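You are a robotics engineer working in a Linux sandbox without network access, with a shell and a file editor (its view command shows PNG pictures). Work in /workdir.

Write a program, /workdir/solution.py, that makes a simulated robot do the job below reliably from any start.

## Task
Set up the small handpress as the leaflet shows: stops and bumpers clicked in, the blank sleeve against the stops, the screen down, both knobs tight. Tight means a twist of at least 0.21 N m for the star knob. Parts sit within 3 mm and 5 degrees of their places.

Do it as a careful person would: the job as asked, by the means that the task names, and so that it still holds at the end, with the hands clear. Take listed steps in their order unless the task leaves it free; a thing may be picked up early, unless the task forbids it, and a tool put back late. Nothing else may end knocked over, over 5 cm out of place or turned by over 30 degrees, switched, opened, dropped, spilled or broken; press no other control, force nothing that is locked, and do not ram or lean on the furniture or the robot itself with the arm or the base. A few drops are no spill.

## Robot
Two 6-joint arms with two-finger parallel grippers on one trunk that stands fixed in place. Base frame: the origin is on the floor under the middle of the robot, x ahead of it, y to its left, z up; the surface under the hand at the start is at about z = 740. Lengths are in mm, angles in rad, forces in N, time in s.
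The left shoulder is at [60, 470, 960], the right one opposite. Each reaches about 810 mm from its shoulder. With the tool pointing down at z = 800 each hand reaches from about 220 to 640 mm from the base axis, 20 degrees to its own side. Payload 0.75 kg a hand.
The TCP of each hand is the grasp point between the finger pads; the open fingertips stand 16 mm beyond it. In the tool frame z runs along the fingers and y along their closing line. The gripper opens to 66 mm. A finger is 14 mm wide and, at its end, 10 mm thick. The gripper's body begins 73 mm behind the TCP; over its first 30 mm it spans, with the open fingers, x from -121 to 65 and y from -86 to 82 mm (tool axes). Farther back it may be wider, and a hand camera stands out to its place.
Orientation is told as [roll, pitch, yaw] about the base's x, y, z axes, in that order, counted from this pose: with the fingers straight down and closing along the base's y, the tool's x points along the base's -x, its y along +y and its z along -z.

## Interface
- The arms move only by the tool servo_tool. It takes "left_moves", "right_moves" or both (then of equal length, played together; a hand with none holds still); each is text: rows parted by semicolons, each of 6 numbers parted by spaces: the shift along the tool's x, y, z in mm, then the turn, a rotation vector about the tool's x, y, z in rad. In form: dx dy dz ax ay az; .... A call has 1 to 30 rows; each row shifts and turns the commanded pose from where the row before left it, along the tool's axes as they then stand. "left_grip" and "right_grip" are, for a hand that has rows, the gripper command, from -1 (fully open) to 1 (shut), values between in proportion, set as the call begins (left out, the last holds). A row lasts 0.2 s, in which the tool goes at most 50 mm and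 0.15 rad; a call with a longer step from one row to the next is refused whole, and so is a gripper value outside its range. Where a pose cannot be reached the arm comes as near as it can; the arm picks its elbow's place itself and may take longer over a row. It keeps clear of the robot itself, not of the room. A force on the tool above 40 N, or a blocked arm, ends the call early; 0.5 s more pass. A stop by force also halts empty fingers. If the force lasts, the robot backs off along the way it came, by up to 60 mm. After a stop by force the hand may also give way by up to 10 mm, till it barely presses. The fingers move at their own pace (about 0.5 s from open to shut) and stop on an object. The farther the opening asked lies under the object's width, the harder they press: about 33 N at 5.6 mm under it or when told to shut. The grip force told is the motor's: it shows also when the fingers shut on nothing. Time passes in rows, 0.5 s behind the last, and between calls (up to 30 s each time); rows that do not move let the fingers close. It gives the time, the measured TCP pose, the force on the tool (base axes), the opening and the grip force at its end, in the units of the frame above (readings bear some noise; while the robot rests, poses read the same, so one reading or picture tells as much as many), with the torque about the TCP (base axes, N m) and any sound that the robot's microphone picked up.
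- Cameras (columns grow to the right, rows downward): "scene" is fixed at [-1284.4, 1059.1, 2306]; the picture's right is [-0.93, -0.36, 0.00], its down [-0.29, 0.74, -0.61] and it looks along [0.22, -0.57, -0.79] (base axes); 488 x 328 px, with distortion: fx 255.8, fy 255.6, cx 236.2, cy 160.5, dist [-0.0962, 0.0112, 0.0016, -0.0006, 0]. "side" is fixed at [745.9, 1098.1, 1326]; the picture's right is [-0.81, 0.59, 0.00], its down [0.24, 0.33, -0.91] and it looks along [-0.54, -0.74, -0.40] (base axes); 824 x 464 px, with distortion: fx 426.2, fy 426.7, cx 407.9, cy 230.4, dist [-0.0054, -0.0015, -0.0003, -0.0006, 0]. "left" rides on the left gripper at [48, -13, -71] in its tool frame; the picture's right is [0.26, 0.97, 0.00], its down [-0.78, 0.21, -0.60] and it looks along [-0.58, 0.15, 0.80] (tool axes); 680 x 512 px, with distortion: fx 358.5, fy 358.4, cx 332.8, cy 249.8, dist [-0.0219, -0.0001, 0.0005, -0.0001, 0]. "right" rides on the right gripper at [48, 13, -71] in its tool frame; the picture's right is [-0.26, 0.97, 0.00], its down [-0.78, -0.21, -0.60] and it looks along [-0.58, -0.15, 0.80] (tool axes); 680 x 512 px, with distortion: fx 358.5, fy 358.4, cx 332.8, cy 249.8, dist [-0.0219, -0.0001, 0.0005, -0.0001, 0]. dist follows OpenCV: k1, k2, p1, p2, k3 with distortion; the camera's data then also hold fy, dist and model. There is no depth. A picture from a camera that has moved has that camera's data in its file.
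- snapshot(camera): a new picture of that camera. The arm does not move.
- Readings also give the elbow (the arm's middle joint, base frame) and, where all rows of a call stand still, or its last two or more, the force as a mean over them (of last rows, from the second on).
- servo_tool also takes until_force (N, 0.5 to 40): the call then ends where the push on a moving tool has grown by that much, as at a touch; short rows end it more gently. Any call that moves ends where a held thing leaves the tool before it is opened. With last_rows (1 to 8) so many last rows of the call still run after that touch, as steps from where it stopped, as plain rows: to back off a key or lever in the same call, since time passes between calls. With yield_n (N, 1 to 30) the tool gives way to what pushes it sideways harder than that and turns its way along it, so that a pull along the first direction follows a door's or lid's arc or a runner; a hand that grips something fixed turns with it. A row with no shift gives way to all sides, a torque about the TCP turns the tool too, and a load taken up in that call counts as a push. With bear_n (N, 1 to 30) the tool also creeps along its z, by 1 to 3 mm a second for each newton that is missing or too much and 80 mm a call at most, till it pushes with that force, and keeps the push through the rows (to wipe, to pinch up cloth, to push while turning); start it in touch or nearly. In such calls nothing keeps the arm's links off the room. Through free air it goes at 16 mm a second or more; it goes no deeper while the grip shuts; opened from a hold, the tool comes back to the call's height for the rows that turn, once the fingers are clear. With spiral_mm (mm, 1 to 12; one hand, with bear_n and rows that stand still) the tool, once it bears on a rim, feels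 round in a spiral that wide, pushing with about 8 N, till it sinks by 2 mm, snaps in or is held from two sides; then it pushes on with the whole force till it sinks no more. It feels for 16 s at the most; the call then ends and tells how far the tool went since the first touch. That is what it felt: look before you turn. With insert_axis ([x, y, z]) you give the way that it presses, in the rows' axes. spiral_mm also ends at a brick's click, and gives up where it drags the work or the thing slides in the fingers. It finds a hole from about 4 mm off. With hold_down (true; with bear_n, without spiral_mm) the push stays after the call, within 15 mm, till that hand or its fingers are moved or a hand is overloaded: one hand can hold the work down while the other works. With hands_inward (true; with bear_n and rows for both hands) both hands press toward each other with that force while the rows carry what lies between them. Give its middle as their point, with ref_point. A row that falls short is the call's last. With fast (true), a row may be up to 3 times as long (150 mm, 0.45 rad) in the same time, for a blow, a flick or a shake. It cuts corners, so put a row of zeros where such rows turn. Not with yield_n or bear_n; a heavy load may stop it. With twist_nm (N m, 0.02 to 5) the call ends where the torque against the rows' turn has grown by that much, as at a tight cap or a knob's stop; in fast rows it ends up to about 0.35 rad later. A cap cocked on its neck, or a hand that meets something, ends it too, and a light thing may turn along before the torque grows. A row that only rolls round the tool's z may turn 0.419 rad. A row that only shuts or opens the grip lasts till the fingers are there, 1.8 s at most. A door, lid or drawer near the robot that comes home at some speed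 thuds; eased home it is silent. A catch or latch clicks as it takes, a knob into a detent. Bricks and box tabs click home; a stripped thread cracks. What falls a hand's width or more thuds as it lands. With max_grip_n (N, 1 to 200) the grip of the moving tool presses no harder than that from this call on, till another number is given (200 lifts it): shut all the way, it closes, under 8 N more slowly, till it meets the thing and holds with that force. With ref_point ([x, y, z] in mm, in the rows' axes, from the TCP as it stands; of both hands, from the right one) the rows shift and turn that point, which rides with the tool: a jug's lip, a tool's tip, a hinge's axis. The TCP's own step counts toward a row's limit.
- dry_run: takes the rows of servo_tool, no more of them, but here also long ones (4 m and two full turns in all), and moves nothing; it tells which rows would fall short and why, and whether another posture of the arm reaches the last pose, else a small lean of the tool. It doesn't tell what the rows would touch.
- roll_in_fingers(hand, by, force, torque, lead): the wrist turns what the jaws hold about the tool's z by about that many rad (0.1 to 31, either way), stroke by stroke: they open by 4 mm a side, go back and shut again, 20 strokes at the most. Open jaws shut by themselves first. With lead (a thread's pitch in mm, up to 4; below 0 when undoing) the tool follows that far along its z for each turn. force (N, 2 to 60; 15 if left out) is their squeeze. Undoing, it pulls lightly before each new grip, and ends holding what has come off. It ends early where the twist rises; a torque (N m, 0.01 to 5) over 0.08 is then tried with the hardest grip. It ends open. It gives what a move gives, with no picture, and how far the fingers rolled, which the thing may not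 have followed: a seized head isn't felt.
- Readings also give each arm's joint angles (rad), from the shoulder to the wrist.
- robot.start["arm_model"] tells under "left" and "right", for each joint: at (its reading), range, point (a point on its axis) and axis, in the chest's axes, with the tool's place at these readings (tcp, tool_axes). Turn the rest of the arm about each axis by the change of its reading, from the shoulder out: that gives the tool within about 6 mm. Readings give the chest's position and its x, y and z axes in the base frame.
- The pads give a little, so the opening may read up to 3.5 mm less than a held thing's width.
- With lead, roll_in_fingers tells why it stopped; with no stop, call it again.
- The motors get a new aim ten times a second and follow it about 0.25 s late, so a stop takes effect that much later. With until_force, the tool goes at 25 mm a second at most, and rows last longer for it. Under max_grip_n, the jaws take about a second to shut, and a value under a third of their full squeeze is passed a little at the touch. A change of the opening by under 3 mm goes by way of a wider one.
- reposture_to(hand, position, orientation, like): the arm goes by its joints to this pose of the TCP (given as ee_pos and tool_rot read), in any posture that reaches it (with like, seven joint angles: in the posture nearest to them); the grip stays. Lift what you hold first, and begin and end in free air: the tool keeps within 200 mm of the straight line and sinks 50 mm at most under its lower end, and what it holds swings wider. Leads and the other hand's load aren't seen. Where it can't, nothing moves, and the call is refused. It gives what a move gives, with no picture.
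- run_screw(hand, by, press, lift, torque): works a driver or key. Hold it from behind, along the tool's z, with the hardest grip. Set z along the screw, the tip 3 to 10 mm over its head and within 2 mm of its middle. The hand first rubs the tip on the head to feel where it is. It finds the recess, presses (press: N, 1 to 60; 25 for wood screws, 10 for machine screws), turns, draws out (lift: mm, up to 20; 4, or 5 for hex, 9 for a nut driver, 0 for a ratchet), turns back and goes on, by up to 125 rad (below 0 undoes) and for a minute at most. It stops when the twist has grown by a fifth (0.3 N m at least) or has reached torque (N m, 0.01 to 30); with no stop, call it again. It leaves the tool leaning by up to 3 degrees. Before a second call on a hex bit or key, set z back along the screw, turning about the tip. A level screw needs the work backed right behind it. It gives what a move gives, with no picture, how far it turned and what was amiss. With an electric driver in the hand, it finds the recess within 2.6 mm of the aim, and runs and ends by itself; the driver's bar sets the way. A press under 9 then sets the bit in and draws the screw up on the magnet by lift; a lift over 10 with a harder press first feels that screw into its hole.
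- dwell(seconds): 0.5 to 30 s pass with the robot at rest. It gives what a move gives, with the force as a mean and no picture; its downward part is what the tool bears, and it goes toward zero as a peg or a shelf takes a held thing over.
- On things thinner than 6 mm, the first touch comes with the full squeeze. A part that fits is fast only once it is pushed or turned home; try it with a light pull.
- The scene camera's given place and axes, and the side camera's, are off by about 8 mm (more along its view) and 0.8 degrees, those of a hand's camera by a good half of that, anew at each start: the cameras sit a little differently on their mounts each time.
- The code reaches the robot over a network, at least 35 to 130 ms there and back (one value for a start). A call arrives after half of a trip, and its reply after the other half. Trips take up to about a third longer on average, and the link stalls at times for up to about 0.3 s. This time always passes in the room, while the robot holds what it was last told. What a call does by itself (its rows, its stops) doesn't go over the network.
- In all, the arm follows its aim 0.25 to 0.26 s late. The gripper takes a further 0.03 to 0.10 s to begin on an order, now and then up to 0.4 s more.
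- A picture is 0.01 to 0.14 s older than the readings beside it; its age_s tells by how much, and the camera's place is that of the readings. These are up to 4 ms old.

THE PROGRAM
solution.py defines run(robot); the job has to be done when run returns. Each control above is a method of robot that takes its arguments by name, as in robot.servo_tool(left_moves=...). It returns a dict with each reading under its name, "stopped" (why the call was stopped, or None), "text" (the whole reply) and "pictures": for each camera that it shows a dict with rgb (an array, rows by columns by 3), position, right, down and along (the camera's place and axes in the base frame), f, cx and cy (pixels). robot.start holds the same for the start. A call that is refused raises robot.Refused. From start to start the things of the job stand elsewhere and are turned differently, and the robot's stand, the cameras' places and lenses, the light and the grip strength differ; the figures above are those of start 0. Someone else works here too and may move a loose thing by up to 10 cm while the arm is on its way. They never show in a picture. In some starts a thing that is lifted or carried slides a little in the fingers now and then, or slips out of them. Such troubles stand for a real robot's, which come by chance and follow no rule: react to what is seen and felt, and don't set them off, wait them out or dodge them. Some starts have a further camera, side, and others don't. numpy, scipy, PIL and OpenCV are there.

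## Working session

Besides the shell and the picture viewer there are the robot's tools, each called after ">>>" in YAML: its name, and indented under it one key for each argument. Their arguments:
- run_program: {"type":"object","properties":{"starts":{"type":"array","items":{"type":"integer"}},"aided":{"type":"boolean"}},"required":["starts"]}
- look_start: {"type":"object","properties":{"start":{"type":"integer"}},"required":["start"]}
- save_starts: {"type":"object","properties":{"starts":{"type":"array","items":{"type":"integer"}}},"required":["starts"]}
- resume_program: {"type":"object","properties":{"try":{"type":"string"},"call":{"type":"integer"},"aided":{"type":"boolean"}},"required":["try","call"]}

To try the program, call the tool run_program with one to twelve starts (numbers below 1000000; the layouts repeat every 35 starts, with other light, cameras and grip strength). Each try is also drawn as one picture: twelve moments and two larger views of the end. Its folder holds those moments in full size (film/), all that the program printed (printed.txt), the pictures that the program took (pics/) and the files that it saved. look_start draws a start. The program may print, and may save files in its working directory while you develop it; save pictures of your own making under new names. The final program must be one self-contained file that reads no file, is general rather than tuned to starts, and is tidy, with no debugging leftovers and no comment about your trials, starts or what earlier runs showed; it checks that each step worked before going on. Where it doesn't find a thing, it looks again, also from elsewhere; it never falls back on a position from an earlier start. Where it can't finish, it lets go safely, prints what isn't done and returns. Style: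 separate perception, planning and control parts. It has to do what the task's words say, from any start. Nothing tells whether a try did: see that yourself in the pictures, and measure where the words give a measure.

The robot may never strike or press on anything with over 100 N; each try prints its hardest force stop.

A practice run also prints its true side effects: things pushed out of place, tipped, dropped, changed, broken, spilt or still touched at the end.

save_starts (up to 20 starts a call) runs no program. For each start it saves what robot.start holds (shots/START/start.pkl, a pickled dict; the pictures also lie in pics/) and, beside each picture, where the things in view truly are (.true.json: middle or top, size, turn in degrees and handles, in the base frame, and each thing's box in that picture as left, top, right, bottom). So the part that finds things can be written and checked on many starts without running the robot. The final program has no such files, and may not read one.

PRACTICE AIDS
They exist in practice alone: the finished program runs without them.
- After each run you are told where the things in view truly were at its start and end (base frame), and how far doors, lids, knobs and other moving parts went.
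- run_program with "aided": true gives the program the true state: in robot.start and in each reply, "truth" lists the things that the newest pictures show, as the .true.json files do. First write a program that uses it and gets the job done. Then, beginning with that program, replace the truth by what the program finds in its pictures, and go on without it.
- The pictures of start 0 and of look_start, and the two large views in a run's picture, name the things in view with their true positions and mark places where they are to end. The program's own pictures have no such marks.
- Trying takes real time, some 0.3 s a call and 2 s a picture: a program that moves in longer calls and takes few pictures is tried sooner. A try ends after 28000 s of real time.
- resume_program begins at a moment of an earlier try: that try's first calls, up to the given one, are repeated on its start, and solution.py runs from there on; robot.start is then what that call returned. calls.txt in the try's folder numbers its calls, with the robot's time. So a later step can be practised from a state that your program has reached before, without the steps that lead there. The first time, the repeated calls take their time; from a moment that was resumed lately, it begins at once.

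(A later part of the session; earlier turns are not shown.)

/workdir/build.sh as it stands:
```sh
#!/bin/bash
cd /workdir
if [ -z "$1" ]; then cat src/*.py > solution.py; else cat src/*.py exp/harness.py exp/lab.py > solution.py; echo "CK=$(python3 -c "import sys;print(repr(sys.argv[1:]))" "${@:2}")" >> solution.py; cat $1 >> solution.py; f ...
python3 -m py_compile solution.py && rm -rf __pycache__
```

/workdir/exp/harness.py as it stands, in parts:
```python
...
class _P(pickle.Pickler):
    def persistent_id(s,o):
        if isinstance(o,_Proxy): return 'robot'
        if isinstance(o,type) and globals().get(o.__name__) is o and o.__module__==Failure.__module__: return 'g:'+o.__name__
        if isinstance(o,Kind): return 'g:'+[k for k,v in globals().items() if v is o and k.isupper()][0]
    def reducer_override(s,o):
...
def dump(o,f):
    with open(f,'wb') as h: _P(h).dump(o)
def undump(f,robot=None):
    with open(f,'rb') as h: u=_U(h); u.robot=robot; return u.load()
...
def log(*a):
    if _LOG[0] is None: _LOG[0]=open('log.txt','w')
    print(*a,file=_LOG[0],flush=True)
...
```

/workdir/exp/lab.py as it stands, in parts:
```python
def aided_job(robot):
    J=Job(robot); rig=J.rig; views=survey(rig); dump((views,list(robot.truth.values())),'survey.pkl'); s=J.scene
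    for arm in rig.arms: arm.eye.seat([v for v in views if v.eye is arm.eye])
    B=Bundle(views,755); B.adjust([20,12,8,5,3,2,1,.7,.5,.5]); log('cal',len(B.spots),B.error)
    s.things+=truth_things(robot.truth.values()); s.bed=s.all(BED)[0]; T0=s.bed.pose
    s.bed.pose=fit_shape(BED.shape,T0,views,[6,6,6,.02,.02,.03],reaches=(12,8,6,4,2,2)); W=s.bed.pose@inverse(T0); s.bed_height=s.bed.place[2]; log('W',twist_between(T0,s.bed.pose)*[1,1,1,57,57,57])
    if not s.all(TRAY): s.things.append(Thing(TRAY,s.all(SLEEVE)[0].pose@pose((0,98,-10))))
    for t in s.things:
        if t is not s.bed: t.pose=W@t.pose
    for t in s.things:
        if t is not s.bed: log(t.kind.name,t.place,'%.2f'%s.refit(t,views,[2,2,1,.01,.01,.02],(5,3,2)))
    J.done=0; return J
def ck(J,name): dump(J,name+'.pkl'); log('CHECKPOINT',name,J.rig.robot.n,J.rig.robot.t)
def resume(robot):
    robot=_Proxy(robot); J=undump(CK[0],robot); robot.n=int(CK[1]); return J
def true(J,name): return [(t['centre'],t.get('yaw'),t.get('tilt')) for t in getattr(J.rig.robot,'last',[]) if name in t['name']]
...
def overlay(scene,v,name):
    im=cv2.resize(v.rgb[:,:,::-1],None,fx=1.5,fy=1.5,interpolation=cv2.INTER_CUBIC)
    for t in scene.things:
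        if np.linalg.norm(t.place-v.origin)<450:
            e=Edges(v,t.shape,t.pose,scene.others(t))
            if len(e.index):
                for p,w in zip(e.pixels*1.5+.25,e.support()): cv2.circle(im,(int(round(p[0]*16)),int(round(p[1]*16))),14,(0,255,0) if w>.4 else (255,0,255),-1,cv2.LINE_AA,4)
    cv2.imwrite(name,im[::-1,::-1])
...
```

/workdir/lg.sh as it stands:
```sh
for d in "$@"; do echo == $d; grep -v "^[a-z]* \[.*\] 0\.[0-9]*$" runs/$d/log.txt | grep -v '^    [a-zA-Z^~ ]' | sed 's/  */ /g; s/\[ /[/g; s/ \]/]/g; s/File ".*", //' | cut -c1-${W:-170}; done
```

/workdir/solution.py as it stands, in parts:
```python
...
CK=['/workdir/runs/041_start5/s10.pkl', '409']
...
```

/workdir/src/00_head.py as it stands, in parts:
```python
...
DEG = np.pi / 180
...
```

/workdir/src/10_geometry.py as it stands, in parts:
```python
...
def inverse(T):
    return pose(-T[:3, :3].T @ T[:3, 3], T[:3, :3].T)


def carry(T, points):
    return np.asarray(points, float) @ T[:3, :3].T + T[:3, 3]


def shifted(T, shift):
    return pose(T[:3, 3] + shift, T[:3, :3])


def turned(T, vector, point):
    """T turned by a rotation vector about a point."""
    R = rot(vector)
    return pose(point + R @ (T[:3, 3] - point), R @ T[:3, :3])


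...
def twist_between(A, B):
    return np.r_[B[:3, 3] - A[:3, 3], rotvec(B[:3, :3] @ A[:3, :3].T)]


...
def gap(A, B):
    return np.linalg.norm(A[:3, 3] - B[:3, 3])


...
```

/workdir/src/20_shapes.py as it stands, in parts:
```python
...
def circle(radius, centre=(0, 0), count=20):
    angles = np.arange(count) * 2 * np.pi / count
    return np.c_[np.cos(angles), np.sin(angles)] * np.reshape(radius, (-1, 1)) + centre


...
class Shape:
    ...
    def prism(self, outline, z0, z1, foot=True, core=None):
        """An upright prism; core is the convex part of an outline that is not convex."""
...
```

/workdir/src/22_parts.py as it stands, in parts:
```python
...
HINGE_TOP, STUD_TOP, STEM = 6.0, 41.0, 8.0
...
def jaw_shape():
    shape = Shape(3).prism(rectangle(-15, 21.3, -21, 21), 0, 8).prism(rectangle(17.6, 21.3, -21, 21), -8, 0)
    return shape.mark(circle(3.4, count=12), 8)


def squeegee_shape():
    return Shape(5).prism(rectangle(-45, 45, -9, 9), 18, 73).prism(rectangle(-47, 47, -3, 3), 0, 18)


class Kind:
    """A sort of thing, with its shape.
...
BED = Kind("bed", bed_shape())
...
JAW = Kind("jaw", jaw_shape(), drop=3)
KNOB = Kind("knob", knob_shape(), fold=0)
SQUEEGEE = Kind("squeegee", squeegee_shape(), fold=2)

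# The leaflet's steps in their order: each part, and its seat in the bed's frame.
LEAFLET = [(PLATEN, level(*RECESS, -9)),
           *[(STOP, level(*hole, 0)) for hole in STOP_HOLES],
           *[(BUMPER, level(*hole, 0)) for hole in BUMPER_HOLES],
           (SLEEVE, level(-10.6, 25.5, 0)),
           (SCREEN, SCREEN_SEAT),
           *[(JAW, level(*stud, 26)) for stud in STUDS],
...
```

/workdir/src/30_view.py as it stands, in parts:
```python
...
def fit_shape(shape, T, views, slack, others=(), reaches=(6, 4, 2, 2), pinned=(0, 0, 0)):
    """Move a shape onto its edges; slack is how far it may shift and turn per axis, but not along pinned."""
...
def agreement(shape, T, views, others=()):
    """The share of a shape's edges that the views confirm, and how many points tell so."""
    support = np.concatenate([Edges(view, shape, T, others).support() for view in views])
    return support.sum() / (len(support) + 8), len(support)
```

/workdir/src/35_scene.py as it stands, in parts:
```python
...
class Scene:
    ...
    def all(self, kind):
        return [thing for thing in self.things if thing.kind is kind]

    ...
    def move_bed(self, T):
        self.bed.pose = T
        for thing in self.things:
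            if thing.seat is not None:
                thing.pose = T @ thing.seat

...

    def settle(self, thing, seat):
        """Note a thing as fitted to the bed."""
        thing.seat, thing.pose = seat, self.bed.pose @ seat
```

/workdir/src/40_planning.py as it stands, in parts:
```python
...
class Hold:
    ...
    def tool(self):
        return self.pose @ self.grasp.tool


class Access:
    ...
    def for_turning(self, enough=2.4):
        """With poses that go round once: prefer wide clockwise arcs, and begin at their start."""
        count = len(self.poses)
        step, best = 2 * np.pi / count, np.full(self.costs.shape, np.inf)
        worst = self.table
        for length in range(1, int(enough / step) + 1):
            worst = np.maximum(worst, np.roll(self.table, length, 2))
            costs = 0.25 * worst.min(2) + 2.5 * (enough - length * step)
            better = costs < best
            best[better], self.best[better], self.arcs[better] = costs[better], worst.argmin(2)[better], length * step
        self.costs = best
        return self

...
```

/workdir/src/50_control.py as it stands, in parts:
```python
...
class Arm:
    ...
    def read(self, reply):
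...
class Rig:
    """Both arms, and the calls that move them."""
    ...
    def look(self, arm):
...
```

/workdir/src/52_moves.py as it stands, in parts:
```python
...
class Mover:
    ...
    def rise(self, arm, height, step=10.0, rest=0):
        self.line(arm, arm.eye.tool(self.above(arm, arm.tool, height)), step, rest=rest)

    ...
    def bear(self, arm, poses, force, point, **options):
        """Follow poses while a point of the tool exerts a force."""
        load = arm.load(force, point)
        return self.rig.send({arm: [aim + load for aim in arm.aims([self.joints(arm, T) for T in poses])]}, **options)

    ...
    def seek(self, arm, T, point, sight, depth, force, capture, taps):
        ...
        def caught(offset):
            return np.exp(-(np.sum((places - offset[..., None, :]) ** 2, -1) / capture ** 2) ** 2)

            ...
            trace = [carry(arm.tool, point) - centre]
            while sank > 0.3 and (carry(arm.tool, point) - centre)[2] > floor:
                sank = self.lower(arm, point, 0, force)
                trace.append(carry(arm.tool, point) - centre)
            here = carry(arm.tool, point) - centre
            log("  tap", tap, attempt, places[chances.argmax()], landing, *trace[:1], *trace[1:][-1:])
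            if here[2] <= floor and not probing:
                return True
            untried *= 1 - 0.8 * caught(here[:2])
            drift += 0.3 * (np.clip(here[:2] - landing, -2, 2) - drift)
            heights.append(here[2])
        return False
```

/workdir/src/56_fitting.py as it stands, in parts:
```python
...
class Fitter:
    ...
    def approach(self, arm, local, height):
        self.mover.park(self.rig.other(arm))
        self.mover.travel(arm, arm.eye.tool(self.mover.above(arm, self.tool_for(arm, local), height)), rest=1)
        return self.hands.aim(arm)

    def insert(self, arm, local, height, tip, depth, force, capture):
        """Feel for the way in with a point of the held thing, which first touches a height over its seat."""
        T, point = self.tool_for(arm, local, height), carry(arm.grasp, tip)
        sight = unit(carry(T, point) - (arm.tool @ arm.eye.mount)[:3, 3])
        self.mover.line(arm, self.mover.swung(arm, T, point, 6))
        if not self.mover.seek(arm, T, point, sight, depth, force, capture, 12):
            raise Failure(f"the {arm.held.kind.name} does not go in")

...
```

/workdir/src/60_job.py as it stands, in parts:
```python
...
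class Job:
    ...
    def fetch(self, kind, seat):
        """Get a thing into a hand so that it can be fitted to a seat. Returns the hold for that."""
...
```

```bash
cd /workdir && python3 - <<'E'
import re
p='exp/lab.py'; s=open(p).read()
s+='''
def _numbered(look):
    def f(rig,arm):
        v=look(rig,arm); v.name='%03d_%s'%(getattr(rig.robot,'n',0),arm.name)
        import os; os.makedirs('st',exist_ok=True); w=copy.copy(v); w.rgb=None
        if _J[0] is not None: dump((w,_J[0].scene,[(a.held,a.grasp,a.style) for a in rig.arms]),'st/%s.pkl'%v.name)
        return v
    return f
_J=[None]
Rig.look=_numbered(Rig.look)
def state(run,name):
    v,scene,held=undump('/workdir/runs/%s/st/%s.pkl'%(run,name)); v.rgb=cv2.imread('/workdir/runs/%s/pics/%s.png'%(run,name))[:,:,::-1].copy()
    return v,scene,held
'''
s=s.replace("robot.n=int(CK[1]); return J","robot.n=int(CK[1]); _J[0]=J; return J").replace("J.done=0; return J","J.done=0; _J[0]=J; return J")
s=s.replace("        if isinstance(o,Kind)","        if isinstance(o,Kind)")
open(p,'w').write(s)
p='src/22_parts.py'; s=open(p).read()
s=s.replace('''SQUEEGEE = Kind("squeegee", squeegee_shape(), fold=2)
''','''SQUEEGEE = Kind("squeegee", squeegee_shape(), fold=2)
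JAW_ON_STUD = jaw_shape().prism(circle(3, count=16), 8, 15, foot=False)
''')
open(p,'w').write(s)
p='src/35_scene.py'; s=open(p).read()
s=s.replace('''    def settle(self''','''    def refit_stud(self, jaw, views):
        """Shift the bed till a stud lies where the views show it, going by the jaw that sits on it."""
        others = [pair for pair in self.others(jaw) if pair[0] is not BED.shape]
        fits = [fit_shape(JAW_ON_STUD, shifted(jaw.pose, (x, y, 0)), views, (3, 3, 0.05, 0.005, 0.005, 0.06), others,
                          (10, 6, 4, 2, 2)) for x, y in ((0, 0), *circle(3.5, count=6))]
        score, T = max(((agreement(JAW_ON_STUD, T, views, others)[0], T) for T in fits), key=lambda pair: pair[0])
        log("   stud", twist_between(jaw.pose, T) * [1, 1, 1, 57, 57, 57], "%.2f" % score)
        self.move_bed(shifted(self.bed.pose, (T[:3, 3] - jaw.place) * [1, 1, 0]))
        jaw.pose = T
        return score

    def settle(self''')
open(p,'w').write(s)
p='src/52_moves.py'; s=open(p).read()
s=s.replace("drift += 0.3 * (np.clip(here[:2] - landing, -2, 2) - drift)","drift += 0.3 * (np.clip(trace[0][:2] - landing, -1, 1) - drift)")
s=s.replace("untried *= 1 - 0.8 * caught(here[:2])","untried *= 1 - 0.8 * caught(np.array([landing, *np.array(trace)[:, :2]])).max(0)")
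open(p,'w').write(s)
E
cat > exp/k.py <<'E'
def run(robot):
    J=resume(robot); F=J.fitter; kind,seat=LEAFLET[J.done]
    hold=J.fetch(kind,seat); arm=hold.arm; local=inverse(J.scene.bed.pose)@hold.pose; ck(J,'k')
    height = STUD_TOP + 0.5 - local[2, 3]
    for i in range(6):
        view=F.approach(arm, local, height + 12+2*(i%2))
        jaw=min(J.scene.all(JAW),key=lambda j:gap(j.pose,hold.pose))
        J.scene.refit_stud(jaw,[view]); overlay(J.scene,view,'k%d.jpg'%i)
        try: F.insert(arm, local, height, 0 * Z, 0.9, 3.0, 1.0)
        except Failure as e: log(e)
        log('true',true(J,'knob'))
        J.mover.rise(arm,25)
E
./build.sh exp/k.py /workdir/runs/042_start5/s11.pkl 578
```

```text
(no output)
```

>>> resume_program:
  try: "042_start5"
  call: 578

```text
start 5: the program crashed; ended at 1000 s after 68 calls; force stops 1, the hardest at 40 N; side effects: sp knob0 is still touched; picture: runs/043_start5/film.png
truly, at the start (base frame, mm): press bed middle [472.0, 0.0, 761.0], turned -90.0 degrees; glass platen middle [441.0, 213.0, 762.0], turned -95.0 degrees; blank sleeve middle [462.0, -407.0, 759.0], turned 0.0 degrees; sleeve screen middle [497.0, 380.0, 768.0], turned -114.0 degrees; clamp jaw middle [415.0, -262.0, 752.0], turned -148.0 degrees; clamp jaw middle [488.0, -476.0, 744.0], turned -91.0 degrees; small squeegee middle [587.0, -295.0, 787.0], turned -90.0 degrees; register stop middle [324.0, -161.0, 746.0], turned 156.0 degrees; register stop middle [408.0, -161.0, 746.0], turned -16.0 degrees; register stop middle [432.0, -205.0, 760.0], turned -90.0 degrees; screen bumper middle [476.0, -154.0, 747.0], turned -50.0 degrees; screen bumper middle [532.0, -205.0, 761.0], turned -90.0 degrees; star knob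 middle [355.0, -230.0, 759.0], turned 75.0 degrees; star knob middle [358.0, -349.0, 759.0], turned 57.0 degrees; fittings board middle [462.0, -310.0, 754.0], turned -90.0 degrees; screen hinge middle [614.0, 25.0, 775.0], turned to -0.0 degrees (shut 0.0, open 65.0)
truly, at the end (base frame, mm): press bed middle [422.0, 1.0, 761.0], turned -91.0 degrees; sleeve screen middle [418.0, 27.0, 786.0], turned -91.0 degrees; clamp jaw middle [566.0, 73.0, 796.0], turned -91.0 degrees; clamp jaw middle [564.0, -23.0, 796.0], turned -91.0 degrees; small squeegee middle [587.0, -295.0, 787.0], turned -90.0 degrees; star knob middle [561.0, -32.0, 823.0], turned -114.0 degrees; star knob middle [562.0, 72.0, 821.0], turned -105.0 degrees; screen hinge middle [565.0, 24.0, 775.0], turned to -0.0 degrees (shut 0.0, open 65.0); leaflet middle [809.0, 15.0, 873.0], turned -85.0 degrees; fittings board middle [462.0, -310.0, 754.0], turned -90.0 degrees; screen board middle [450.0, 309.0, 749.0], turned -95.0 degrees; green t-shirt middle [498.0, 638.0, 766.0]
truly, parts that move: screen hinge turns from 0 (shut) to 65 (open) degrees: -0 at the start, -0 to 1.9 on the way, -0 at the end
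Traceback (most recent call last):
  File "solution.py", line 2243, in run
    log('true',true(J,'knob'))
               ~~~~^^^^^^^^^^
  File "solution.py", line 2195, in true
    def true(J,name): return [(t['centre'],t.get('yaw'),t.get('tilt')) for t in getattr(J.rig.robot,'last',[]) if name in t['name']]
                                                                                ~~~~~~~^^^^^^^^^^^^^^^^^^^^^^^
TypeError: 'function' object is not iterable
```

```bash
cd /workdir && bash lg.sh 043_start5; ls runs/043_start5 runs/043_start5/st; cut -c1-260 runs/043_start5/trace.txt | tail -50
```

```text
== 043_start5
leg knob [350.18 -230.92 747.34] 4.1 t 913
 reach knob right tilt 45 61.5 [-0.44 -0.99 0.02 0.02 -0.07 0.15] 0.66
 inhand [-0.77 -0.33 -0.47 0.13 -0.41 -0.28] 0.48 open 30.6
leg knob [352.29 -232.64 777.09] 2.8 held t 918
CHECKPOINT k 593 918.5
 inhand [-0.09 -0.1 -0.08 -0.11 -0.1 -0.12] 0.46 open 30.6
 bed [0.1 0.6 0.14 0. -0.01 -0.13] 0.30
 stud [1.3 3.97 0.01 0.24 -0.06 0.1] 0.55
 tap 0 4 [-3. -0.25] [-2.26 -0.65] [-0.25 -0.69 -0.6] [-0.4 -0.91 -0.57]
 tap 1 1 [0. 1.] [-0.5 0.13] [0.67 0.08 0.55] [1.85 0.38 1.85]
 tap 2 2 [0.5 -1.5] [-0.1 -1.78] [1.91 -1.21 2.57] [4.55 -1.53 2.41]
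 tap 3 1 [-0.5 -2.75] [0.05 -2.73] [2.7 -4. 2.74] [6.4 -5.29 11.21]
 tap 4 1 [-1.25 -2.75] [-1.37 -2.63] [4.63 -2.63 21.27]
 tap 5 1 [-0.25 -3.75] [-0.3 -4.03] [2.09 -6.37 4.96] [8.57 -10.12 4.48]
 tap 6 2 [-1.25 -4.25] [-0.67 -4.71] [1.46 -4.9 9.7]
 tap 7 6 [-0.25 -5.5] [-0.15 -4.36] [4.32 -6.78 6.69] [9.12 -7.03 12.95]
 tap 8 1 [-1. -5.75] [-1.17 -5.21] [2.42 -6.91 7.37] [6.2 -8.19 7.9]
 tap 9 3 [-2.5 -5.5] [-1.88 -4.92] [0.74 -7.68 2.45]
runs/043_start5:
calls.txt
film
film.png
k.pkl
k0.jpg
log.txt
o001_knob.jpg
o002_knob.jpg
o003_bed.jpg
pics
printed.txt
solution.py
st
trace.txt

runs/043_start5/st:
581_right.pkl
583_right.pkl
593_right.pkl
596_right.pkl
597 r  1 q  0.55  1.17  0.53  0.74  1.14 -1.37 | dq    2.7   24.0  -27.6    0.8   -6.5   -1.7 | lag    6.4  -20.3   16.9   10.3  -21.5   -9.5 | sag    1.4  -21.1   11.0    1.1   -2.8   -4.2 | play    0.5   13.5    6.9    5.1    4.0    2.9 | ['stops so far: 1, 
598 r  3 q  0.55  1.17  0.54  0.74  1.14 -1.36 | dq    1.9   -2.2    2.5   -4.2   -1.9    4.3 | lag    8.1  -45.6   22.4    5.2   -7.6   -2.2 | sag    2.7  -24.9   11.0    1.1   -9.5   -4.2 | play    1.1   12.5    5.9    5.1    5.0    2.9 | ['stops so far: 1, 
599 r  1 q  0.55  1.16  0.54  0.74  1.14 -1.36 | dq    0.1   -4.2    6.7   -0.8    1.2    0.9 | lag    9.2  -46.7   18.4    1.9  -10.7   -5.4 | sag    2.7  -27.3   11.0    1.1   -9.5   -4.5 | play    1.1   13.5    6.6    5.1    5.0    2.8 | ['stops so far: 1, 
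600 r  1 q  0.55  1.16  0.54  0.74  1.14 -1.37 | dq    1.8   -2.2    0.5   -0.1    1.3   -6.4 | lag    7.5  -46.9   10.5    1.1  -10.8    1.9 | sag    2.7  -29.1   11.0    1.1   -9.5   -4.5 | play    1.1   14.2    6.7    5.1    5.0    2.8 | ['stops so far: 1, 
601 r  3 q  0.55  1.16  0.54  0.75  1.14 -1.36 | dq    0.0    1.3   -0.7   11.0   -1.7    3.5 | lag    2.7  -31.5   11.7   10.1   -7.8  -13.4 | sag    2.7  -30.2   11.0    1.1   -9.5   -4.5 | play    1.1   14.6    6.7    5.1    5.0    2.8 | ['stops so far: 1, 
602 r  8 q  0.55  1.17  0.53  0.74  1.13 -1.36 | dq   -0.0    9.5   -7.6   -5.3   -4.4    5.9 | lag    2.8  -14.2   21.7   -7.9   -3.6  -10.4 | sag    2.7  -30.2   11.0    2.2   -9.5   -4.5 | play    1.1   14.6    6.7    5.6    5.0    2.8 | ['stops so far: 1, 
603 r  6 q  0.55  1.18  0.52  0.73  1.14 -1.35 | dq    2.0    3.3  -10.7  -11.4    6.4   11.8 | lag    0.8  -13.2   24.8   -1.7  -14.4  -16.2 | sag    2.7  -30.2   11.0    2.2   -9.5   -4.5 | play    1.1   14.6    6.7    5.6    5.0    2.8 | ['stops so far: 1, 
604 r  1 q  0.55  1.17  0.52  0.73  1.14 -1.34 | dq    1.0   -0.4   -2.2   -4.9    2.4    2.6 | lag    1.8  -52.0   13.2    7.2  -11.9   -7.1 | sag    2.7  -30.2   11.0    2.2   -9.5   -4.5 | play    1.1   14.6    6.7    5.6    5.0    2.8 | ['stops so far: 1, 
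605 r  1 q  0.55  1.17  0.51  0.73  1.14 -1.34 | dq    0.8   -1.2   -8.4    2.5    0.9   -0.1 | lag    2.0  -29.2    2.4   15.4  -10.5  -14.3 | sag    2.7  -30.4   11.0    2.2   -9.5   -4.5 | play    1.1   14.6    6.7    5.6    5.0    2.8 | ['stops so far: 1, 
606 r  8 q  0.55  1.18  0.51  0.73  1.14 -1.35 | dq    0.1    4.3    0.7   -2.9   -3.4   -6.3 | lag    2.7   -7.7   12.8   -7.8   -4.4    1.8 | sag    2.7  -30.4   10.4    4.5   -9.5   -4.5 | play    1.1   14.6    6.9    6.5    5.0    2.8 | ['stops so far: 1, 
607 r  6 q  0.56  1.18  0.50  0.72  1.15 -1.34 | dq    1.3    5.3  -17.3   -9.6    5.7    6.0 | lag    1.4  -15.4   30.8   -0.9  -13.6  -10.4 | sag    2.7  -30.4   10.4    4.5   -9.5   -4.5 | play    1.1   14.6    6.9    6.5    5.0    2.8 | ['stops so far: 1, 
608 r  1 q  0.56  1.17  0.52  0.72  1.13 -1.35 | dq    0.6  -14.8   25.7    0.2  -12.7   -9.2 | lag    2.1  -36.0  -15.3    4.3    3.2    4.7 | sag    2.7  -30.4   10.4    4.5   -9.5   -4.5 | play    1.1   14.6    6.9    6.5    5.0    2.8 | ['stops so far: 1, 
609 r  1 q  0.55  1.17  0.53  0.75  1.14 -1.37 | dq   -6.2    0.4    9.5   28.9    1.4  -14.6 | lag    0.9  -28.1  -10.8    4.4    5.8    3.6 | sag    2.7  -27.7   -1.4    4.5   -8.9   -4.5 | play    1.1   13.7    6.9    6.5    5.0    2.8 | ['stops so far: 1, 
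610 r  1 q  0.55  1.17  0.53  0.74  1.14 -1.36 | dq   -0.3   -2.4   -1.6   -8.3    6.7    5.3 | lag    2.8  -47.8   13.5   -0.4  -12.9   -0.3 | sag    2.5  -27.7   -1.4    2.5   -6.3   -1.2 | play    1.2   13.7    6.9    5.7    5.0    1.9 | ['stops so far: 1, 
611 r  8 q  0.55  1.17  0.52  0.73  1.14 -1.35 | dq    0.4    8.0  -13.6   -5.5   -0.1   11.0 | lag    2.1  -12.9   16.2   -6.4   -4.5  -12.4 | sag    2.5  -29.6   -0.4    3.4   -6.3   -1.5 | play    1.2   14.4    6.9    5.4    5.0    1.8 | ['stops so far: 1, 
612 r  6 q  0.55  1.18  0.50  0.73  1.14 -1.35 | dq   -2.0    8.3  -15.5   -2.3   -0.0    5.5 | lag    4.5  -17.8   18.2   -9.5   -4.6   -6.9 | sag    2.5  -29.6   -0.4    3.4   -6.3   -1.5 | play    1.2   14.4    6.9    5.4    5.0    1.8 | ['stops so far: 1, 
613 r  1 q  0.55  1.17  0.50  0.73  1.14 -1.35 | dq    1.2   -8.7    2.5   -4.2   -5.3   -0.1 | lag    1.3  -42.1   -2.9    7.5   -1.0   -1.4 | sag    2.5  -29.6   -0.4    3.4   -6.3   -1.5 | play    1.2   14.4    6.9    5.4    5.0    1.8 | ['stops so far: 1, 
614 r  1 q  0.55  1.18  0.51  0.73  1.16 -1.34 | dq   -0.4    1.9    2.2    2.9   23.1    3.0 | lag    2.9  -56.2   24.7   12.5   -7.4  -11.1 | sag    2.5  -29.0   -0.4    3.4   -6.3   -1.5 | play    1.2   14.2    6.9    5.4    5.0    1.8 | ['stops so far: 1, 
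615 r  8 q  0.55  1.18  0.49  0.72  1.16 -1.34 | dq   -2.2    8.6  -14.0   -7.3    2.9    6.5 | lag    4.7  -19.9   26.9   -3.4   -9.4   -8.8 | sag    2.5  -35.0    9.8    4.5   -8.1   -2.3 | play    1.2   14.2    7.9    5.8    4.3    1.8 | ['stops so far: 1, 
616 r  6 q  0.55  1.18  0.47  0.70  1.17 -1.32 | dq   -0.6   -4.6  -23.3  -19.6   11.5   11.1 | lag    3.1  -10.6   36.2    9.0  -17.9  -13.4 | sag    2.5  -35.0    9.8    4.5   -8.1   -2.3 | play    1.2   14.2    7.9    5.8    4.3    1.8 | ['stops so far: 1, 
617 r  1 q  0.55  1.18  0.46  0.70  1.18 -1.32 | dq    0.2   -1.3  -11.1   -2.9    2.5    6.6 | lag    2.3  -13.3   21.0    7.4  -10.6   -8.9 | sag    2.5  -35.0    9.8    4.5   -8.1   -2.3 | play    1.2   14.2    7.9    5.8    4.3    1.8 | ['stops so far: 1, 
618 r  1 q  0.55  1.18  0.49  0.74  1.18 -1.34 | dq   -0.1    6.1   32.2   40.3   -0.4  -20.2 | lag    2.6  -40.6   21.0   10.6   -7.7   -5.7 | sag    2.5  -34.5    9.8    4.5   -8.1   -2.3 | play    1.2   14.2    7.9    5.8    4.3    1.8 | ['stops so far: 1, 
619 r  8 q  0.55  1.18  0.45  0.72  1.19 -1.32 | dq   -0.9   -8.5  -38.6  -20.5   17.9   15.8 | lag    3.5   -1.4   52.5    9.6  -24.4  -18.7 | sag    2.5  -34.5   10.8    4.6   -8.1   -2.8 | play    1.2   14.2    8.3    5.8    4.3    2.0 | ['stops so far: 1, 
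620 r  1 q  0.55  1.16  0.41  0.72  1.21 -1.31 | dq    0.2  -16.8  -41.7   -4.4   16.2   15.5 | lag    2.3   17.6   52.5    9.0  -24.3  -18.3 | sag    2.5  -34.5   10.8    4.6   -8.1   -2.8 | play    1.2   14.2    8.3    5.8    4.3    2.0 | ['stops so far: 1, 
621 r  1 q  0.55  1.17  0.46  0.73  1.20 -1.33 | dq   -0.2   14.3   46.1   11.2  -12.5  -20.3 | lag    2.7   37.2    6.3   10.5   -0.5   -3.4 | sag    2.5   -3.6   11.0    4.6  -13.1   -9.4 | play    1.2   14.2    8.3    5.8    4.3    2.0 | ['stops so far: 1, 
622 r  8 q  0.54  1.18  0.49  0.72  1.18 -1.34 | dq   -1.0    7.2   33.4   -9.2  -20.0  -15.5 | lag    3.5   42.4  -23.2   -1.6   10.1    8.6 | sag    2.5   -1.0    7.1    4.6  -11.8   -7.0 | play    1.2   15.2    7.3    5.8    4.3    1.0 | ['stops so far: 1, 
623 r  6 q  0.54  1.18  0.49  0.70  1.17 -1.35 | dq   -0.6    1.1   -1.2  -15.6   -4.3   -7.1 | lag    3.1   18.6   11.4    5.1   -5.9    0.1 | sag    2.5   -1.0    7.1    4.6  -11.8   -7.0 | play    1.2   15.2    7.3    5.8    4.3    1.0 | ['stops so far: 1, 
624 r  6 q  0.54  1.18  0.48  0.68  1.17 -1.35 | dq    0.4   -0.4  -10.2  -19.8   -3.7   -2.7 | lag    2.2   20.1   20.4    9.6   -6.4   -4.2 | sag    2.5   -1.0    7.1    4.6  -11.8   -7.0 | play    1.2   15.2    7.3    5.8    4.3    1.0 | ['stops so far: 1, 
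625 r  1 q  0.54  1.17  0.44  0.68  1.18 -1.35 | dq   -1.2   -9.9  -37.8   -2.0   11.4    4.7 | lag    3.7  -12.3   44.9    6.6  -23.2  -11.7 | sag    2.5   -1.0    7.1    4.6  -11.8   -7.0 | play    1.2   15.2    7.3    5.8    4.3    1.0 | ['stops so far: 1, 
626 r  1 q  0.54  1.19  0.50  0.73  1.17 -1.34 | dq   -2.1   16.7   60.9   45.5   -7.9    8.1 | lag   11.7  -17.7   12.2    8.0   -4.0   -0.7 | sag    2.5   -1.0   11.0    4.6  -11.9   -7.0 | play    1.2   14.7    7.3    5.8    4.3    1.0 | ['stops so far: 1, 
627 r  1 q  0.54  1.18  0.49  0.73  1.18 -1.34 | dq    4.0   -6.4  -10.8    5.3    8.1    0.3 | lag    6.4  -29.1   33.8   14.2  -20.1  -13.0 | sag    3.5   -1.0    9.2    3.9  -11.9   -5.4 | play    1.2   14.7    6.6    5.5    4.3    1.6 | ['stops so far: 1, 
628 r  8 q  0.55  1.18  0.48  0.71  1.19 -1.33 | dq    2.0   -3.9  -10.8  -16.6    4.3    5.3 | lag    2.1   22.0   24.8    6.5  -14.7  -10.7 | sag    4.0   -6.4   11.0    5.3  -11.9   -5.4 | play    1.4   15.7    6.6    6.1    4.3    1.6 | ['stops so far: 1, 
629 r  3 q  0.55  1.17  0.44  0.71  1.20 -1.32 | dq   -0.1   -9.0  -36.9   -0.9   11.7   11.3 | lag    4.1   18.6   47.9    6.3  -23.6  -16.7 | sag    4.0   -6.4   11.0    5.3  -11.9   -5.4 | play    1.4   15.7    6.6    6.1    4.3    1.6 | ['stops so far: 1, 
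630 r  1 q  0.55  1.18  0.45  0.72  1.20 -1.32 | dq    0.6    6.6    6.0    4.7    3.7    4.6 | lag    3.4   18.8   38.2   11.5  -16.1  -12.6 | sag    4.0   -4.0   11.0    5.3  -12.4   -8.0 | play    1.4   15.7    6.6    6.1    4.3    1.6 | ['stops so far: 1, 
631 r  1 q  0.55  1.17  0.44  0.72  1.20 -1.32 | dq   -0.3   -1.3   -6.3   -1.4    3.4    1.5 | lag    4.3   -0.6   59.6    6.8  -32.7  -19.8 | sag    4.0   -1.9   11.0    5.3  -12.4   -8.0 | play    1.4   16.5    7.5    6.1    4.3    1.6 | ['stops so far: 1, 
632 r  3 q  0.55  1.18  0.45  0.71  1.20 -1.32 | dq    0.5    1.5    6.4   -5.3   -8.1   -1.0 | lag    3.5   28.4   25.4   10.6   -9.9  -15.3 | sag    4.0   -1.9   11.0    5.3  -18.0  -11.1 | play    1.4   16.5    7.5    6.1    4.3    1.6 | ['stops so far: 1, 
633 r  3 q  0.55  1.18  0.46  0.71  1.19 -1.32 | dq    0.4    3.9   15.6    0.7   -8.0   -4.1 | lag    3.6   18.6   23.7   14.8  -10.0  -12.7 | sag    4.0   -1.0   11.0    5.3  -18.0  -11.1 | play    1.4   16.5    8.4    6.1    4.3    1.6 | ['stops so far: 1, 
634 r  3 q  0.55  1.18  0.47  0.72  1.19 -1.33 | dq   -0.5   -1.4   11.0    3.6   -2.7   -6.0 | lag    4.5  -19.5   26.0   11.9  -15.3  -10.9 | sag    4.0   -1.0   11.0    5.3  -18.0  -11.1 | play    1.4   16.9    8.9    6.1    4.3    1.6 | ['stops so far: 1, 
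635 r  3 q  0.55  1.18  0.48  0.72  1.18 -1.33 | dq   -0.1    1.1    6.9    5.0   -2.7   -3.2 | lag    4.2  -22.6   25.1    9.9  -15.3  -10.9 | sag    4.0   -1.0   11.0    5.5  -18.0  -10.6 | play    1.4   16.9    9.6    6.2    4.3    1.4 | ['stops so far: 1, 
636 r  8 q  0.55  1.18  0.48  0.70  1.17 -1.33 | dq   -1.1    0.0   -0.4  -19.5   -8.1    0.7 | lag    5.1   28.0   14.4    9.2   -8.2  -11.0 | sag    4.0   -1.0   11.0    4.9  -18.0  -10.3 | play    1.4   16.9   10.1    6.0    4.3    1.3 | ['stops so far: 1, 
637 r  6 q  0.55  1.18  0.46  0.68  1.18 -1.33 | dq    0.5   -0.3  -23.3  -18.0    2.2   -2.5 | lag    3.5   21.8   37.4    8.2  -18.4   -7.7 | sag    4.0   -1.0   11.0    4.9  -18.0  -10.3 | play    1.4   16.9   10.1    6.0    4.3    1.3 | ['stops so far: 1, 
638 r  3 q  0.55  1.17  0.45  0.68  1.17 -1.33 | dq   -0.1   -4.6  -12.0   -0.0   -5.4   -1.2 | lag    4.1   21.9   23.0    4.9  -12.6   -9.0 | sag    4.0   -1.0   11.0    4.9  -18.0  -10.3 | play    1.4   16.9   10.1    6.0    4.3    1.3 | ['stops so far: 1, 
639 r  1 q  0.55  1.18  0.47  0.72  1.20 -1.33 | dq   -0.7    4.2   23.8   37.0   28.6    2.0 | lag    4.7   -5.2   28.4   10.8  -16.3   -2.0 | sag    4.0   -1.0   11.0    4.9  -18.0  -10.3 | play    1.4   16.9   10.1    6.0    4.3    1.3 | ['stops so far: 1, 
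640 r  8 q  0.55  1.18  0.47  0.70  1.19 -1.34 | dq    0.1    3.1    4.6  -16.7  -11.4   -8.2 | lag    3.9   27.0    9.4    6.3   -4.9   -2.1 | sag    4.0   -1.0   11.0    4.9  -18.0  -10.3 | play    1.4   16.9   11.0    6.0    4.0    1.3 | ['stops so far: 1, 
641 r  6 q  0.55  1.18  0.47  0.69  1.18 -1.34 | dq    0.3   -0.5   -5.8  -17.2   -7.5    0.6 | lag    3.7   22.0   19.9    7.2   -8.8  -10.8 | sag    4.0   -1.0   11.0    4.9  -18.0  -10.3 | play    1.4   16.9   11.0    6.0    4.0    1.3 | ['stops so far: 1, 
642 r  1 q  0.55  1.17  0.44  0.69  1.19 -1.34 | dq   -0.6  -14.2  -30.8    0.2    6.7    1.8 | lag    4.6  -11.3   41.8    4.7  -24.7  -12.0 | sag    4.0   -1.0   11.0    4.9  -18.0  -10.3 | play    1.4   16.9   11.0    6.0    4.0    1.3 | ['stops so far: 1, 
643 r  1 q  0.55  1.17  0.45  0.72  1.21 -1.32 | dq    0.7    7.3   10.4   36.3   24.2   19.8 | lag    3.3   -8.3   64.4   17.4  -29.1  -22.3 | sag    4.0   -1.0   11.0    4.9  -18.0  -10.3 | play    1.4   16.1   11.0    6.0    4.0    1.3 | ['stops so far: 1, 
644 r  1 q  0.55  1.18  0.48  0.73  1.20 -1.33 | dq   -0.3    5.4   30.1    4.0  -13.6  -15.2 | lag    4.3   17.0    6.0    2.9   -4.4    0.2 | sag    4.0   -1.0   11.0    6.9  -18.0  -15.0 | play    1.4   16.1   12.0    6.7    3.0    0.3 | ['stops so far: 1, 
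645 r  1 q  0.55  1.18  0.49  0.72  1.19 -1.33 | dq    0.4    3.4   11.1   -3.2   -7.7    2.4 | lag    3.6  -29.9   13.4   10.0   -6.7   -5.5 | sag    4.0   -1.0    6.5    6.9  -14.4   -7.1 | play    1.4   16.3   11.0    6.7    3.0    0.3 | ['stops so far: 1, 
646 r  8 q  0.55  1.18  0.49  0.71  1.18 -1.33 | dq   -0.5    0.6   -3.7  -18.6   -6.0   -0.9 | lag    4.5   14.9   11.9   10.1   -7.0   -5.9 | sag    4.0   -6.6    5.3    6.9  -14.4   -6.7 | play    1.4   16.3   10.5    6.7    3.0    0.5 | ['stops so far: 1, 
```

```bash
cd /workdir && cut -c1-100,230-420 runs/043_start5/trace.txt | head -18; grep -v "servo_tool$" runs/043_start5/calls.txt | tail -12 | cut -c1-200
```

```text
579 l 14 q -0.01 -0.28  2.04 -0.00  1.34 -0.00 | dq -773.2 -1024.5  820.1  548.1  675.8 -1048.7 | la 3.8    3.3 | ['stops so far: 1, the hardest at 40 N']
580 r 15 q  1.08  0.74  1.45 -0.52  1.53  2.52 | dq 1084.2 1013.5 -600.1 -521.1  183.1 2525.1 | lag .9    2.4 | ['stops so far: 1, the hardest at 40 N']
582 r  5 q  0.99  0.70  1.65 -0.59  1.37  2.54 | dq  -86.8  -43.7  200.9  -63.4 -167.3   17.9 | lag .9    1.7 | ['stops so far: 1, the hardest at 40 N']
584 r  2 q  0.99  0.74  1.63 -0.59  1.34  2.56 | dq    1.8   36.6  -10.1    1.9  -20.9   21.1 | lag .3    1.9 | ['stops so far: 1, the hardest at 40 N']
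585 r  3 q  0.99  0.74  1.64 -0.59  1.34  2.56 | dq   -4.9    1.0    6.4   -2.0   -0.9    4.4 | lag .3    2.3 | ['stops so far: 1, the hardest at 40 N']
586 r  3 q  0.99  0.74  1.64 -0.59  1.35  2.56 | dq    1.7   -0.7    1.2   -1.1    2.7    0.3 | lag .3    2.1 | ['stops so far: 1, the hardest at 40 N']
587 r  2 q  0.99  0.76  1.63 -0.59  1.33  2.57 | dq   -0.1   24.9  -10.1    0.6  -13.1   10.7 | lag .2    2.1 | ['stops so far: 1, the hardest at 40 N']
588 r  3 q  0.99  0.76  1.63 -0.59  1.34  2.57 | dq    0.4    0.4   -0.8    1.6    2.3   -5.4 | lag .9    2.0 | ['stops so far: 1, the hardest at 40 N']
589 r  1 q  0.99  0.76  1.63 -0.59  1.33  2.57 | dq   -0.3   -0.2    0.0    1.0   -1.6   -0.6 | lag .9    1.8 | ['stops so far: 1, the hardest at 40 N']
590 r  1 q  0.99  0.76  1.63 -0.59  1.33  2.57 | dq   -0.0    0.1   -0.6   -0.0    0.4   -2.4 | lag .9    1.8 | ['stops so far: 1, the hardest at 40 N']
591 r  1 q  0.99  0.76  1.63 -0.59  1.33  2.57 | dq   -0.1   -0.5    0.0    0.6   -0.4    1.6 | lag .9    1.8 | ['stops so far: 1, the hardest at 40 N']
592 r  5 q  0.99  0.69  1.64 -0.59  1.38  2.54 | dq    0.1  -68.2   10.1    1.3   49.4  -31.6 | lag .9    1.8 | ['stops so far: 1, the hardest at 40 N']
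595 r 52 q  0.55  1.14  0.56  0.74  1.15 -1.36 | dq -439.8  448.7 -1077.3 1329.4 -236.7 -3896.8 | la 3.1    2.0 | ['stops so far: 1, the hardest at 40 N']
597 r  1 q  0.55  1.17  0.53  0.74  1.14 -1.37 | dq    2.7   24.0  -27.6    0.8   -6.5   -1.7 | lag .0    2.9 | ['stops so far: 1, the hardest at 40 N']
598 r  3 q  0.55  1.17  0.54  0.74  1.14 -1.36 | dq    1.9   -2.2    2.5   -4.2   -1.9    4.3 | lag .0    2.9 | ['stops so far: 1, the hardest at 40 N']
599 r  1 q  0.55  1.16  0.54  0.74  1.14 -1.36 | dq    0.1   -4.2    6.7   -0.8    1.2    0.9 | lag .0    2.8 | ['stops so far: 1, the hardest at 40 N']
600 r  1 q  0.55  1.16  0.54  0.74  1.14 -1.37 | dq    1.8   -2.2    0.5   -0.1    1.3   -6.4 | lag .0    2.8 | ['stops so far: 1, the hardest at 40 N']
601 r  3 q  0.55  1.16  0.54  0.75  1.14 -1.36 | dq    0.0    1.3   -0.7   11.0   -1.7    3.5 | lag .0    2.8 | ['stops so far: 1, the hardest at 40 N']
423 591.3 s snapshot
425 595.9 s snapshot
433 610.5 s snapshot
435 612.2 s snapshot
440 617.8 s snapshot
442 623.3 s snapshot
572 881.9 s reposture_to
577 897.4 s reposture_to
581 906.6 s snapshot
583 908.5 s snapshot
593 918.5 s snapshot
596 932.0 s snapshot
```

View /workdir/runs/043_start5/k0.jpg

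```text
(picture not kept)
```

```bash
cd /workdir && python3 - <<'E'
p='src/40_planning.py'; s=open(p).read()
s=s.replace('''            costs = 0.25 * worst.min(2) + 2.5 * (enough - length * step)
            better = costs < best
            best[better], self.best[better], self.arcs[better] = costs[better], worst.argmin(2)[better], length * step
''','''            starts = 0.4 * worst + 0.8 * self.table + 2.5 * (enough - length * step)
            better = starts.min(2) < best
            best[better], self.best[better] = starts.min(2)[better], starts.argmin(2)[better]
            self.arcs[better] = length * step
''')
open(p,'w').write(s)
p='exp/lab.py'; s=open(p).read()
s=s.replace("getattr(J.rig.robot,'last',[])","J.rig.robot.__dict__.get('last',[])")
open(p,'w').write(s)
E
cat > exp/k.py <<'E'
def run(robot):
    J=resume(robot); F=J.fitter; kind,seat=LEAFLET[J.done]; mover=J.mover
    hold=J.fetch(kind,seat); arm=hold.arm; local=inverse(J.scene.bed.pose)@hold.pose; ck(J,'k'); log(hold.arc/DEG,hold.grasp.tilt/DEG)
    height = STUD_TOP + 0.5 - local[2, 3]
    for i in range(7):
        view=F.approach(arm, local, height + 12+2*(i%2)); log(arm.q)
        jaw=min(J.scene.all(JAW),key=lambda j:gap(j.pose,hold.pose))
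        J.scene.refit_stud(jaw,[view]); overlay(J.scene,view,'k%d.jpg'%i)
        try: F.insert(arm, local, height, 0 * Z, 0.9, 3.0, 1.0)
        except Failure as e: log(e); mover.rise(arm,25); continue
        start, point = arm.tool, arm.grasp[:3, 3]; axis = carry(start, point)
        arc=[0,10,20,35,50,70,90][i]*DEG
        if arc: mover.bear(arm, [turned(start, -angle * Z, axis) for angle in np.linspace(0, arc, int(arc / 0.09) + 2)[1:]], -3 * Z, point)
        log('turned',arc/DEG,carry(arm.tool,point)-axis)
        T=arm.tool; mover.bear(arm,[shifted(T,2*Z)]*2,2*Z,point); up=arm.tool[2,3]-T[2,3]
        log('pull',up,arm.force,true(J,'knob'))
        if up<2: break
        J.mover.rise(arm,25)
E
./build.sh exp/k.py /workdir/runs/041_start5/s10.pkl 409
```

```text
(no output)
```

>>> resume_program:
  try: "041_start5"
  call: 409

```text
start 5: the program ran to its end; ended at 808 s after 174 calls; force stops 0; side effects: sp knob1 is still touched; picture: runs/044_start5/film.png
truly, at the start (base frame, mm): press bed middle [472.0, 0.0, 761.0], turned -90.0 degrees; glass platen middle [441.0, 213.0, 762.0], turned -95.0 degrees; blank sleeve middle [462.0, -407.0, 759.0], turned 0.0 degrees; sleeve screen middle [497.0, 380.0, 768.0], turned -114.0 degrees; clamp jaw middle [415.0, -262.0, 752.0], turned -148.0 degrees; clamp jaw middle [488.0, -476.0, 744.0], turned -91.0 degrees; small squeegee middle [587.0, -295.0, 787.0], turned -90.0 degrees; register stop middle [324.0, -161.0, 746.0], turned 156.0 degrees; register stop middle [408.0, -161.0, 746.0], turned -16.0 degrees; register stop middle [432.0, -205.0, 760.0], turned -90.0 degrees; screen bumper middle [476.0, -154.0, 747.0], turned -50.0 degrees; screen bumper middle [532.0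, -205.0, 761.0], turned -90.0 degrees; star knob middle [355.0, -230.0, 759.0], turned 75.0 degrees; star knob middle [358.0, -349.0, 759.0], turned 57.0 degrees; fittings board middle [462.0, -310.0, 754.0], turned -90.0 degrees; screen hinge middle [614.0, 25.0, 775.0], turned to -0.0 degrees (shut 0.0, open 65.0)
truly, at the end (base frame, mm): press bed middle [422.0, 1.0, 761.0], turned -91.0 degrees; sleeve screen middle [418.0, 26.0, 786.0], turned -91.0 degrees; clamp jaw middle [566.0, 72.0, 796.0], turned -91.0 degrees; clamp jaw middle [565.0, -24.0, 796.0], turned -93.0 degrees; small squeegee middle [587.0, -295.0, 787.0], turned -90.0 degrees; star knob middle [355.0, -230.0, 759.0], turned 75.0 degrees; star knob middle [562.0, 73.0, 822.0], turned 47.0 degrees; screen hinge middle [564.0, 24.0, 775.0], turned to -0.0 degrees (shut 0.0, open 65.0); leaflet middle [809.0, 15.0, 873.0], turned -85.0 degrees; screen board middle [450.0, 309.0, 749.0], turned -95.0 degrees; fittings board middle [462.0, -310.0, 754.0], turned -90.0 degrees
truly, parts that move: screen hinge turns from 0 (shut) to 65 (open) degrees: -0 at the start, -0 to 2.3 on the way, -0 at the end
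```

```bash
cd /workdir && bash lg.sh 044_start5
```

```text
== 044_start5
leg knob [352.05 -349.82 747.43] 5.5 staged t 573
 reach knob right tilt -10 61.5 [-0.19 -0.33 -0.04 -0.02 0. -0.3] 0.60
 inhand [-0.32 -0.12 -0.24 0.06 -0.29 -0.15] 0.75 open 30.5
leg knob [354.47 -350.13 781.18] 5.3 held staged t 586
 inhand [-0.04 -0.07 -0.04 0.05 -0.11 0.07] 0.69 open 30.5
 bed [0.54 1.05 0.01 0.02 0.05 -0.5] 0.80
 set [-0.22 0.06 -0.65 0.05 -0.24 -0.34]
leg knob [262.98 -32.82 796.04] 3.1 t 596
 reach knob left tilt 40 61.5 [-0.7 1.71 0. 0.02 0.01 0.34] 0.71
 inhand [-0.76 0.11 -0.35 0.15 -0.04 -0.17] 0.55 open 30.0
leg knob [261.09 -28.16 822.81] 2.5 held t 616
CHECKPOINT k 441 616.1
119.99999999999999 40.0
 inhand [-0.01 0.01 -0. -0.04 -0.01 0.12] 0.55 open 30.0
 bed [0.82 0.5 -0.1 0.02 -0.01 0.03] 0.32
[0.84 1.06 0.68 -0.63 1.23 1.45]
 stud [0.44 -0.28 0.01 0.06 -0.1 1.24] 0.57
 tap 0 4 [-1. 2.75] [-2.36 2.24] [-1.8 1.96 0.34] [-1.82 1.91 0.31]
 tap 1 4 [-0.25 -0.25] [-1.19 0.87] [-0.99 0.52 0.76] [-1.1 0.68 0.8]
 tap 2 2 [0. -0.5] [0.35 -0.92] [0.39 -2.28 2.12] [-0.12 -2.83 2.15]
 tap 3 2 [-1.25 -0.75] [-1.9 0.26] [-2.84 -2.42 2.1] [-3.64 -2.91 2.37]
 tap 4 1 [-1.25 -1.25] [-0.77 -0.17] [-2.04 -2.28 2.23] [-1.56 -2.89 2.35]
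 tap 5 2 [-2. -1.] [-2.01 -0.94] [-2.21 -3.04 2.17] [-2.3 -4.23 2.35]
 tap 6 2 [-1. -1.5] [-0.2 -0.73] [-1.33 -2.39 2.57] [-1.69 -2.56 2.51]
 tap 7 1 [-3. -0.75] [-3.24 0.34] [-4.46 -2.16 2.54] [-4.91 -4.18 2.52]
 tap 8 1 [-3. -1.] [-1.82 0.61] [-3.31 -1.86 2.19] [-3.21 -2.39 2.36]
 tap 9 1 [-1.5 -1.25] [-0.44 -1.12] [-2.16 -2.91 2.39] [-2.23 -3.14 2.41]
 tap 10 1 [-2.75 -0.75] [-2.6 0.48] [-3.62 -1.33 2.79] [-2.73 -2.79 2.42]
 tap 11 4 [-2. -1.] [-1.72 -0.05] [-2.03 -1.39 2.36] [-2.24 -2.17 2.38]
the knob does not go in
 inhand [1.09 0.01 0.48 -0. 0.43 0.2] 0.53 open 30.0
 bed [-0.54 0.6 -0.11 -0. 0.01 0.31] 0.39
[0.84 1.04 0.68 -0.64 1.22 1.45]
 stud [0.76 -0.68 0.01 -0.09 -0.24 0.89] 0.57
 tap 0 1 [-1. 2.75] [-1.01 2.2] [-1.88 0.01 -0.03] [-2.14 0.08 -0.02]
 tap 1 1 [0. 0.] [1.23 0.08] [0.02 -1.01 1.16] [-0.25 -0.07 1.1]
 tap 2 0 [-0.25 0.5] [-0.76 0.21] [-0.63 -0.01 1.01] [-0.89 -0.09 0.98]
 tap 3 5 [-1.25 -1.5] [-1.32 -0.66] [-1.11 -0.3 1.45] [-1.22 -0.19 1.35]
 tap 4 2 [-1. -1.75] [-1.26 -1.43] [-2.23 -2.27 2.69] [-2.44 -2.2 2.69]
 tap 5 1 [0.25 -1.75] [0.16 -1.79] [0.05 -1.87 2.22] [0.47 -0.37 1.36]
 tap 6 4 [0. 1.25] [-1.78 1.02] [-2.23 1.39 2.45] [-2.62 1.6 2.55]
 tap 7 2 [-2.75 -0.75] [-1.34 -2.31] [-2.28 -3.68 2.65] [-2.24 -3.69 2.61]
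 tap 8 3 [-2.75 -0.75] [-2.65 -0.86] [-3.77 -1.99 2.64] [-3.85 -1.93 2.67]
 tap 9 1 [0. 1.25] [0.23 1.77] [-0.66 -0.3 0.86] [-0.58 -0.5 0.62]
 tap 10 5 [1.25 -1.75] [2.02 -2.14] [2.99 -3.84 2.29] [3.55 -4.97 2.51]
 tap 11 1 [0. -2.75] [0.84 -2.59] [2.08 -4.28 2.21] [2.26 -5.27 2.18]
the knob does not go in
 inhand [0.58 0.03 0.26 0.01 0.05 0.37] 0.53 open 30.0
 bed [-0.18 0.2 0.03 0. -0. 0.11] 0.37
[0.84 1.06 0.67 -0.64 1.23 1.47]
 stud [0.87 -0.31 0.01 0.1 -0.09 -0.65] 0.51
 tap 0 1 [-1.25 2.75] [-1.58 2.13] [-1.35 1.86 1.67] [-1.44 1.91 1.64]
 tap 1 1 [-1.25 -0.75] [-2.09 -0.31] [-2.81 -0.51 0.07]
turned 20.0 [-0.21 0.21 0.17]
pull 0.23224324674788477 [5.2 -5.9 -7.3] []
```

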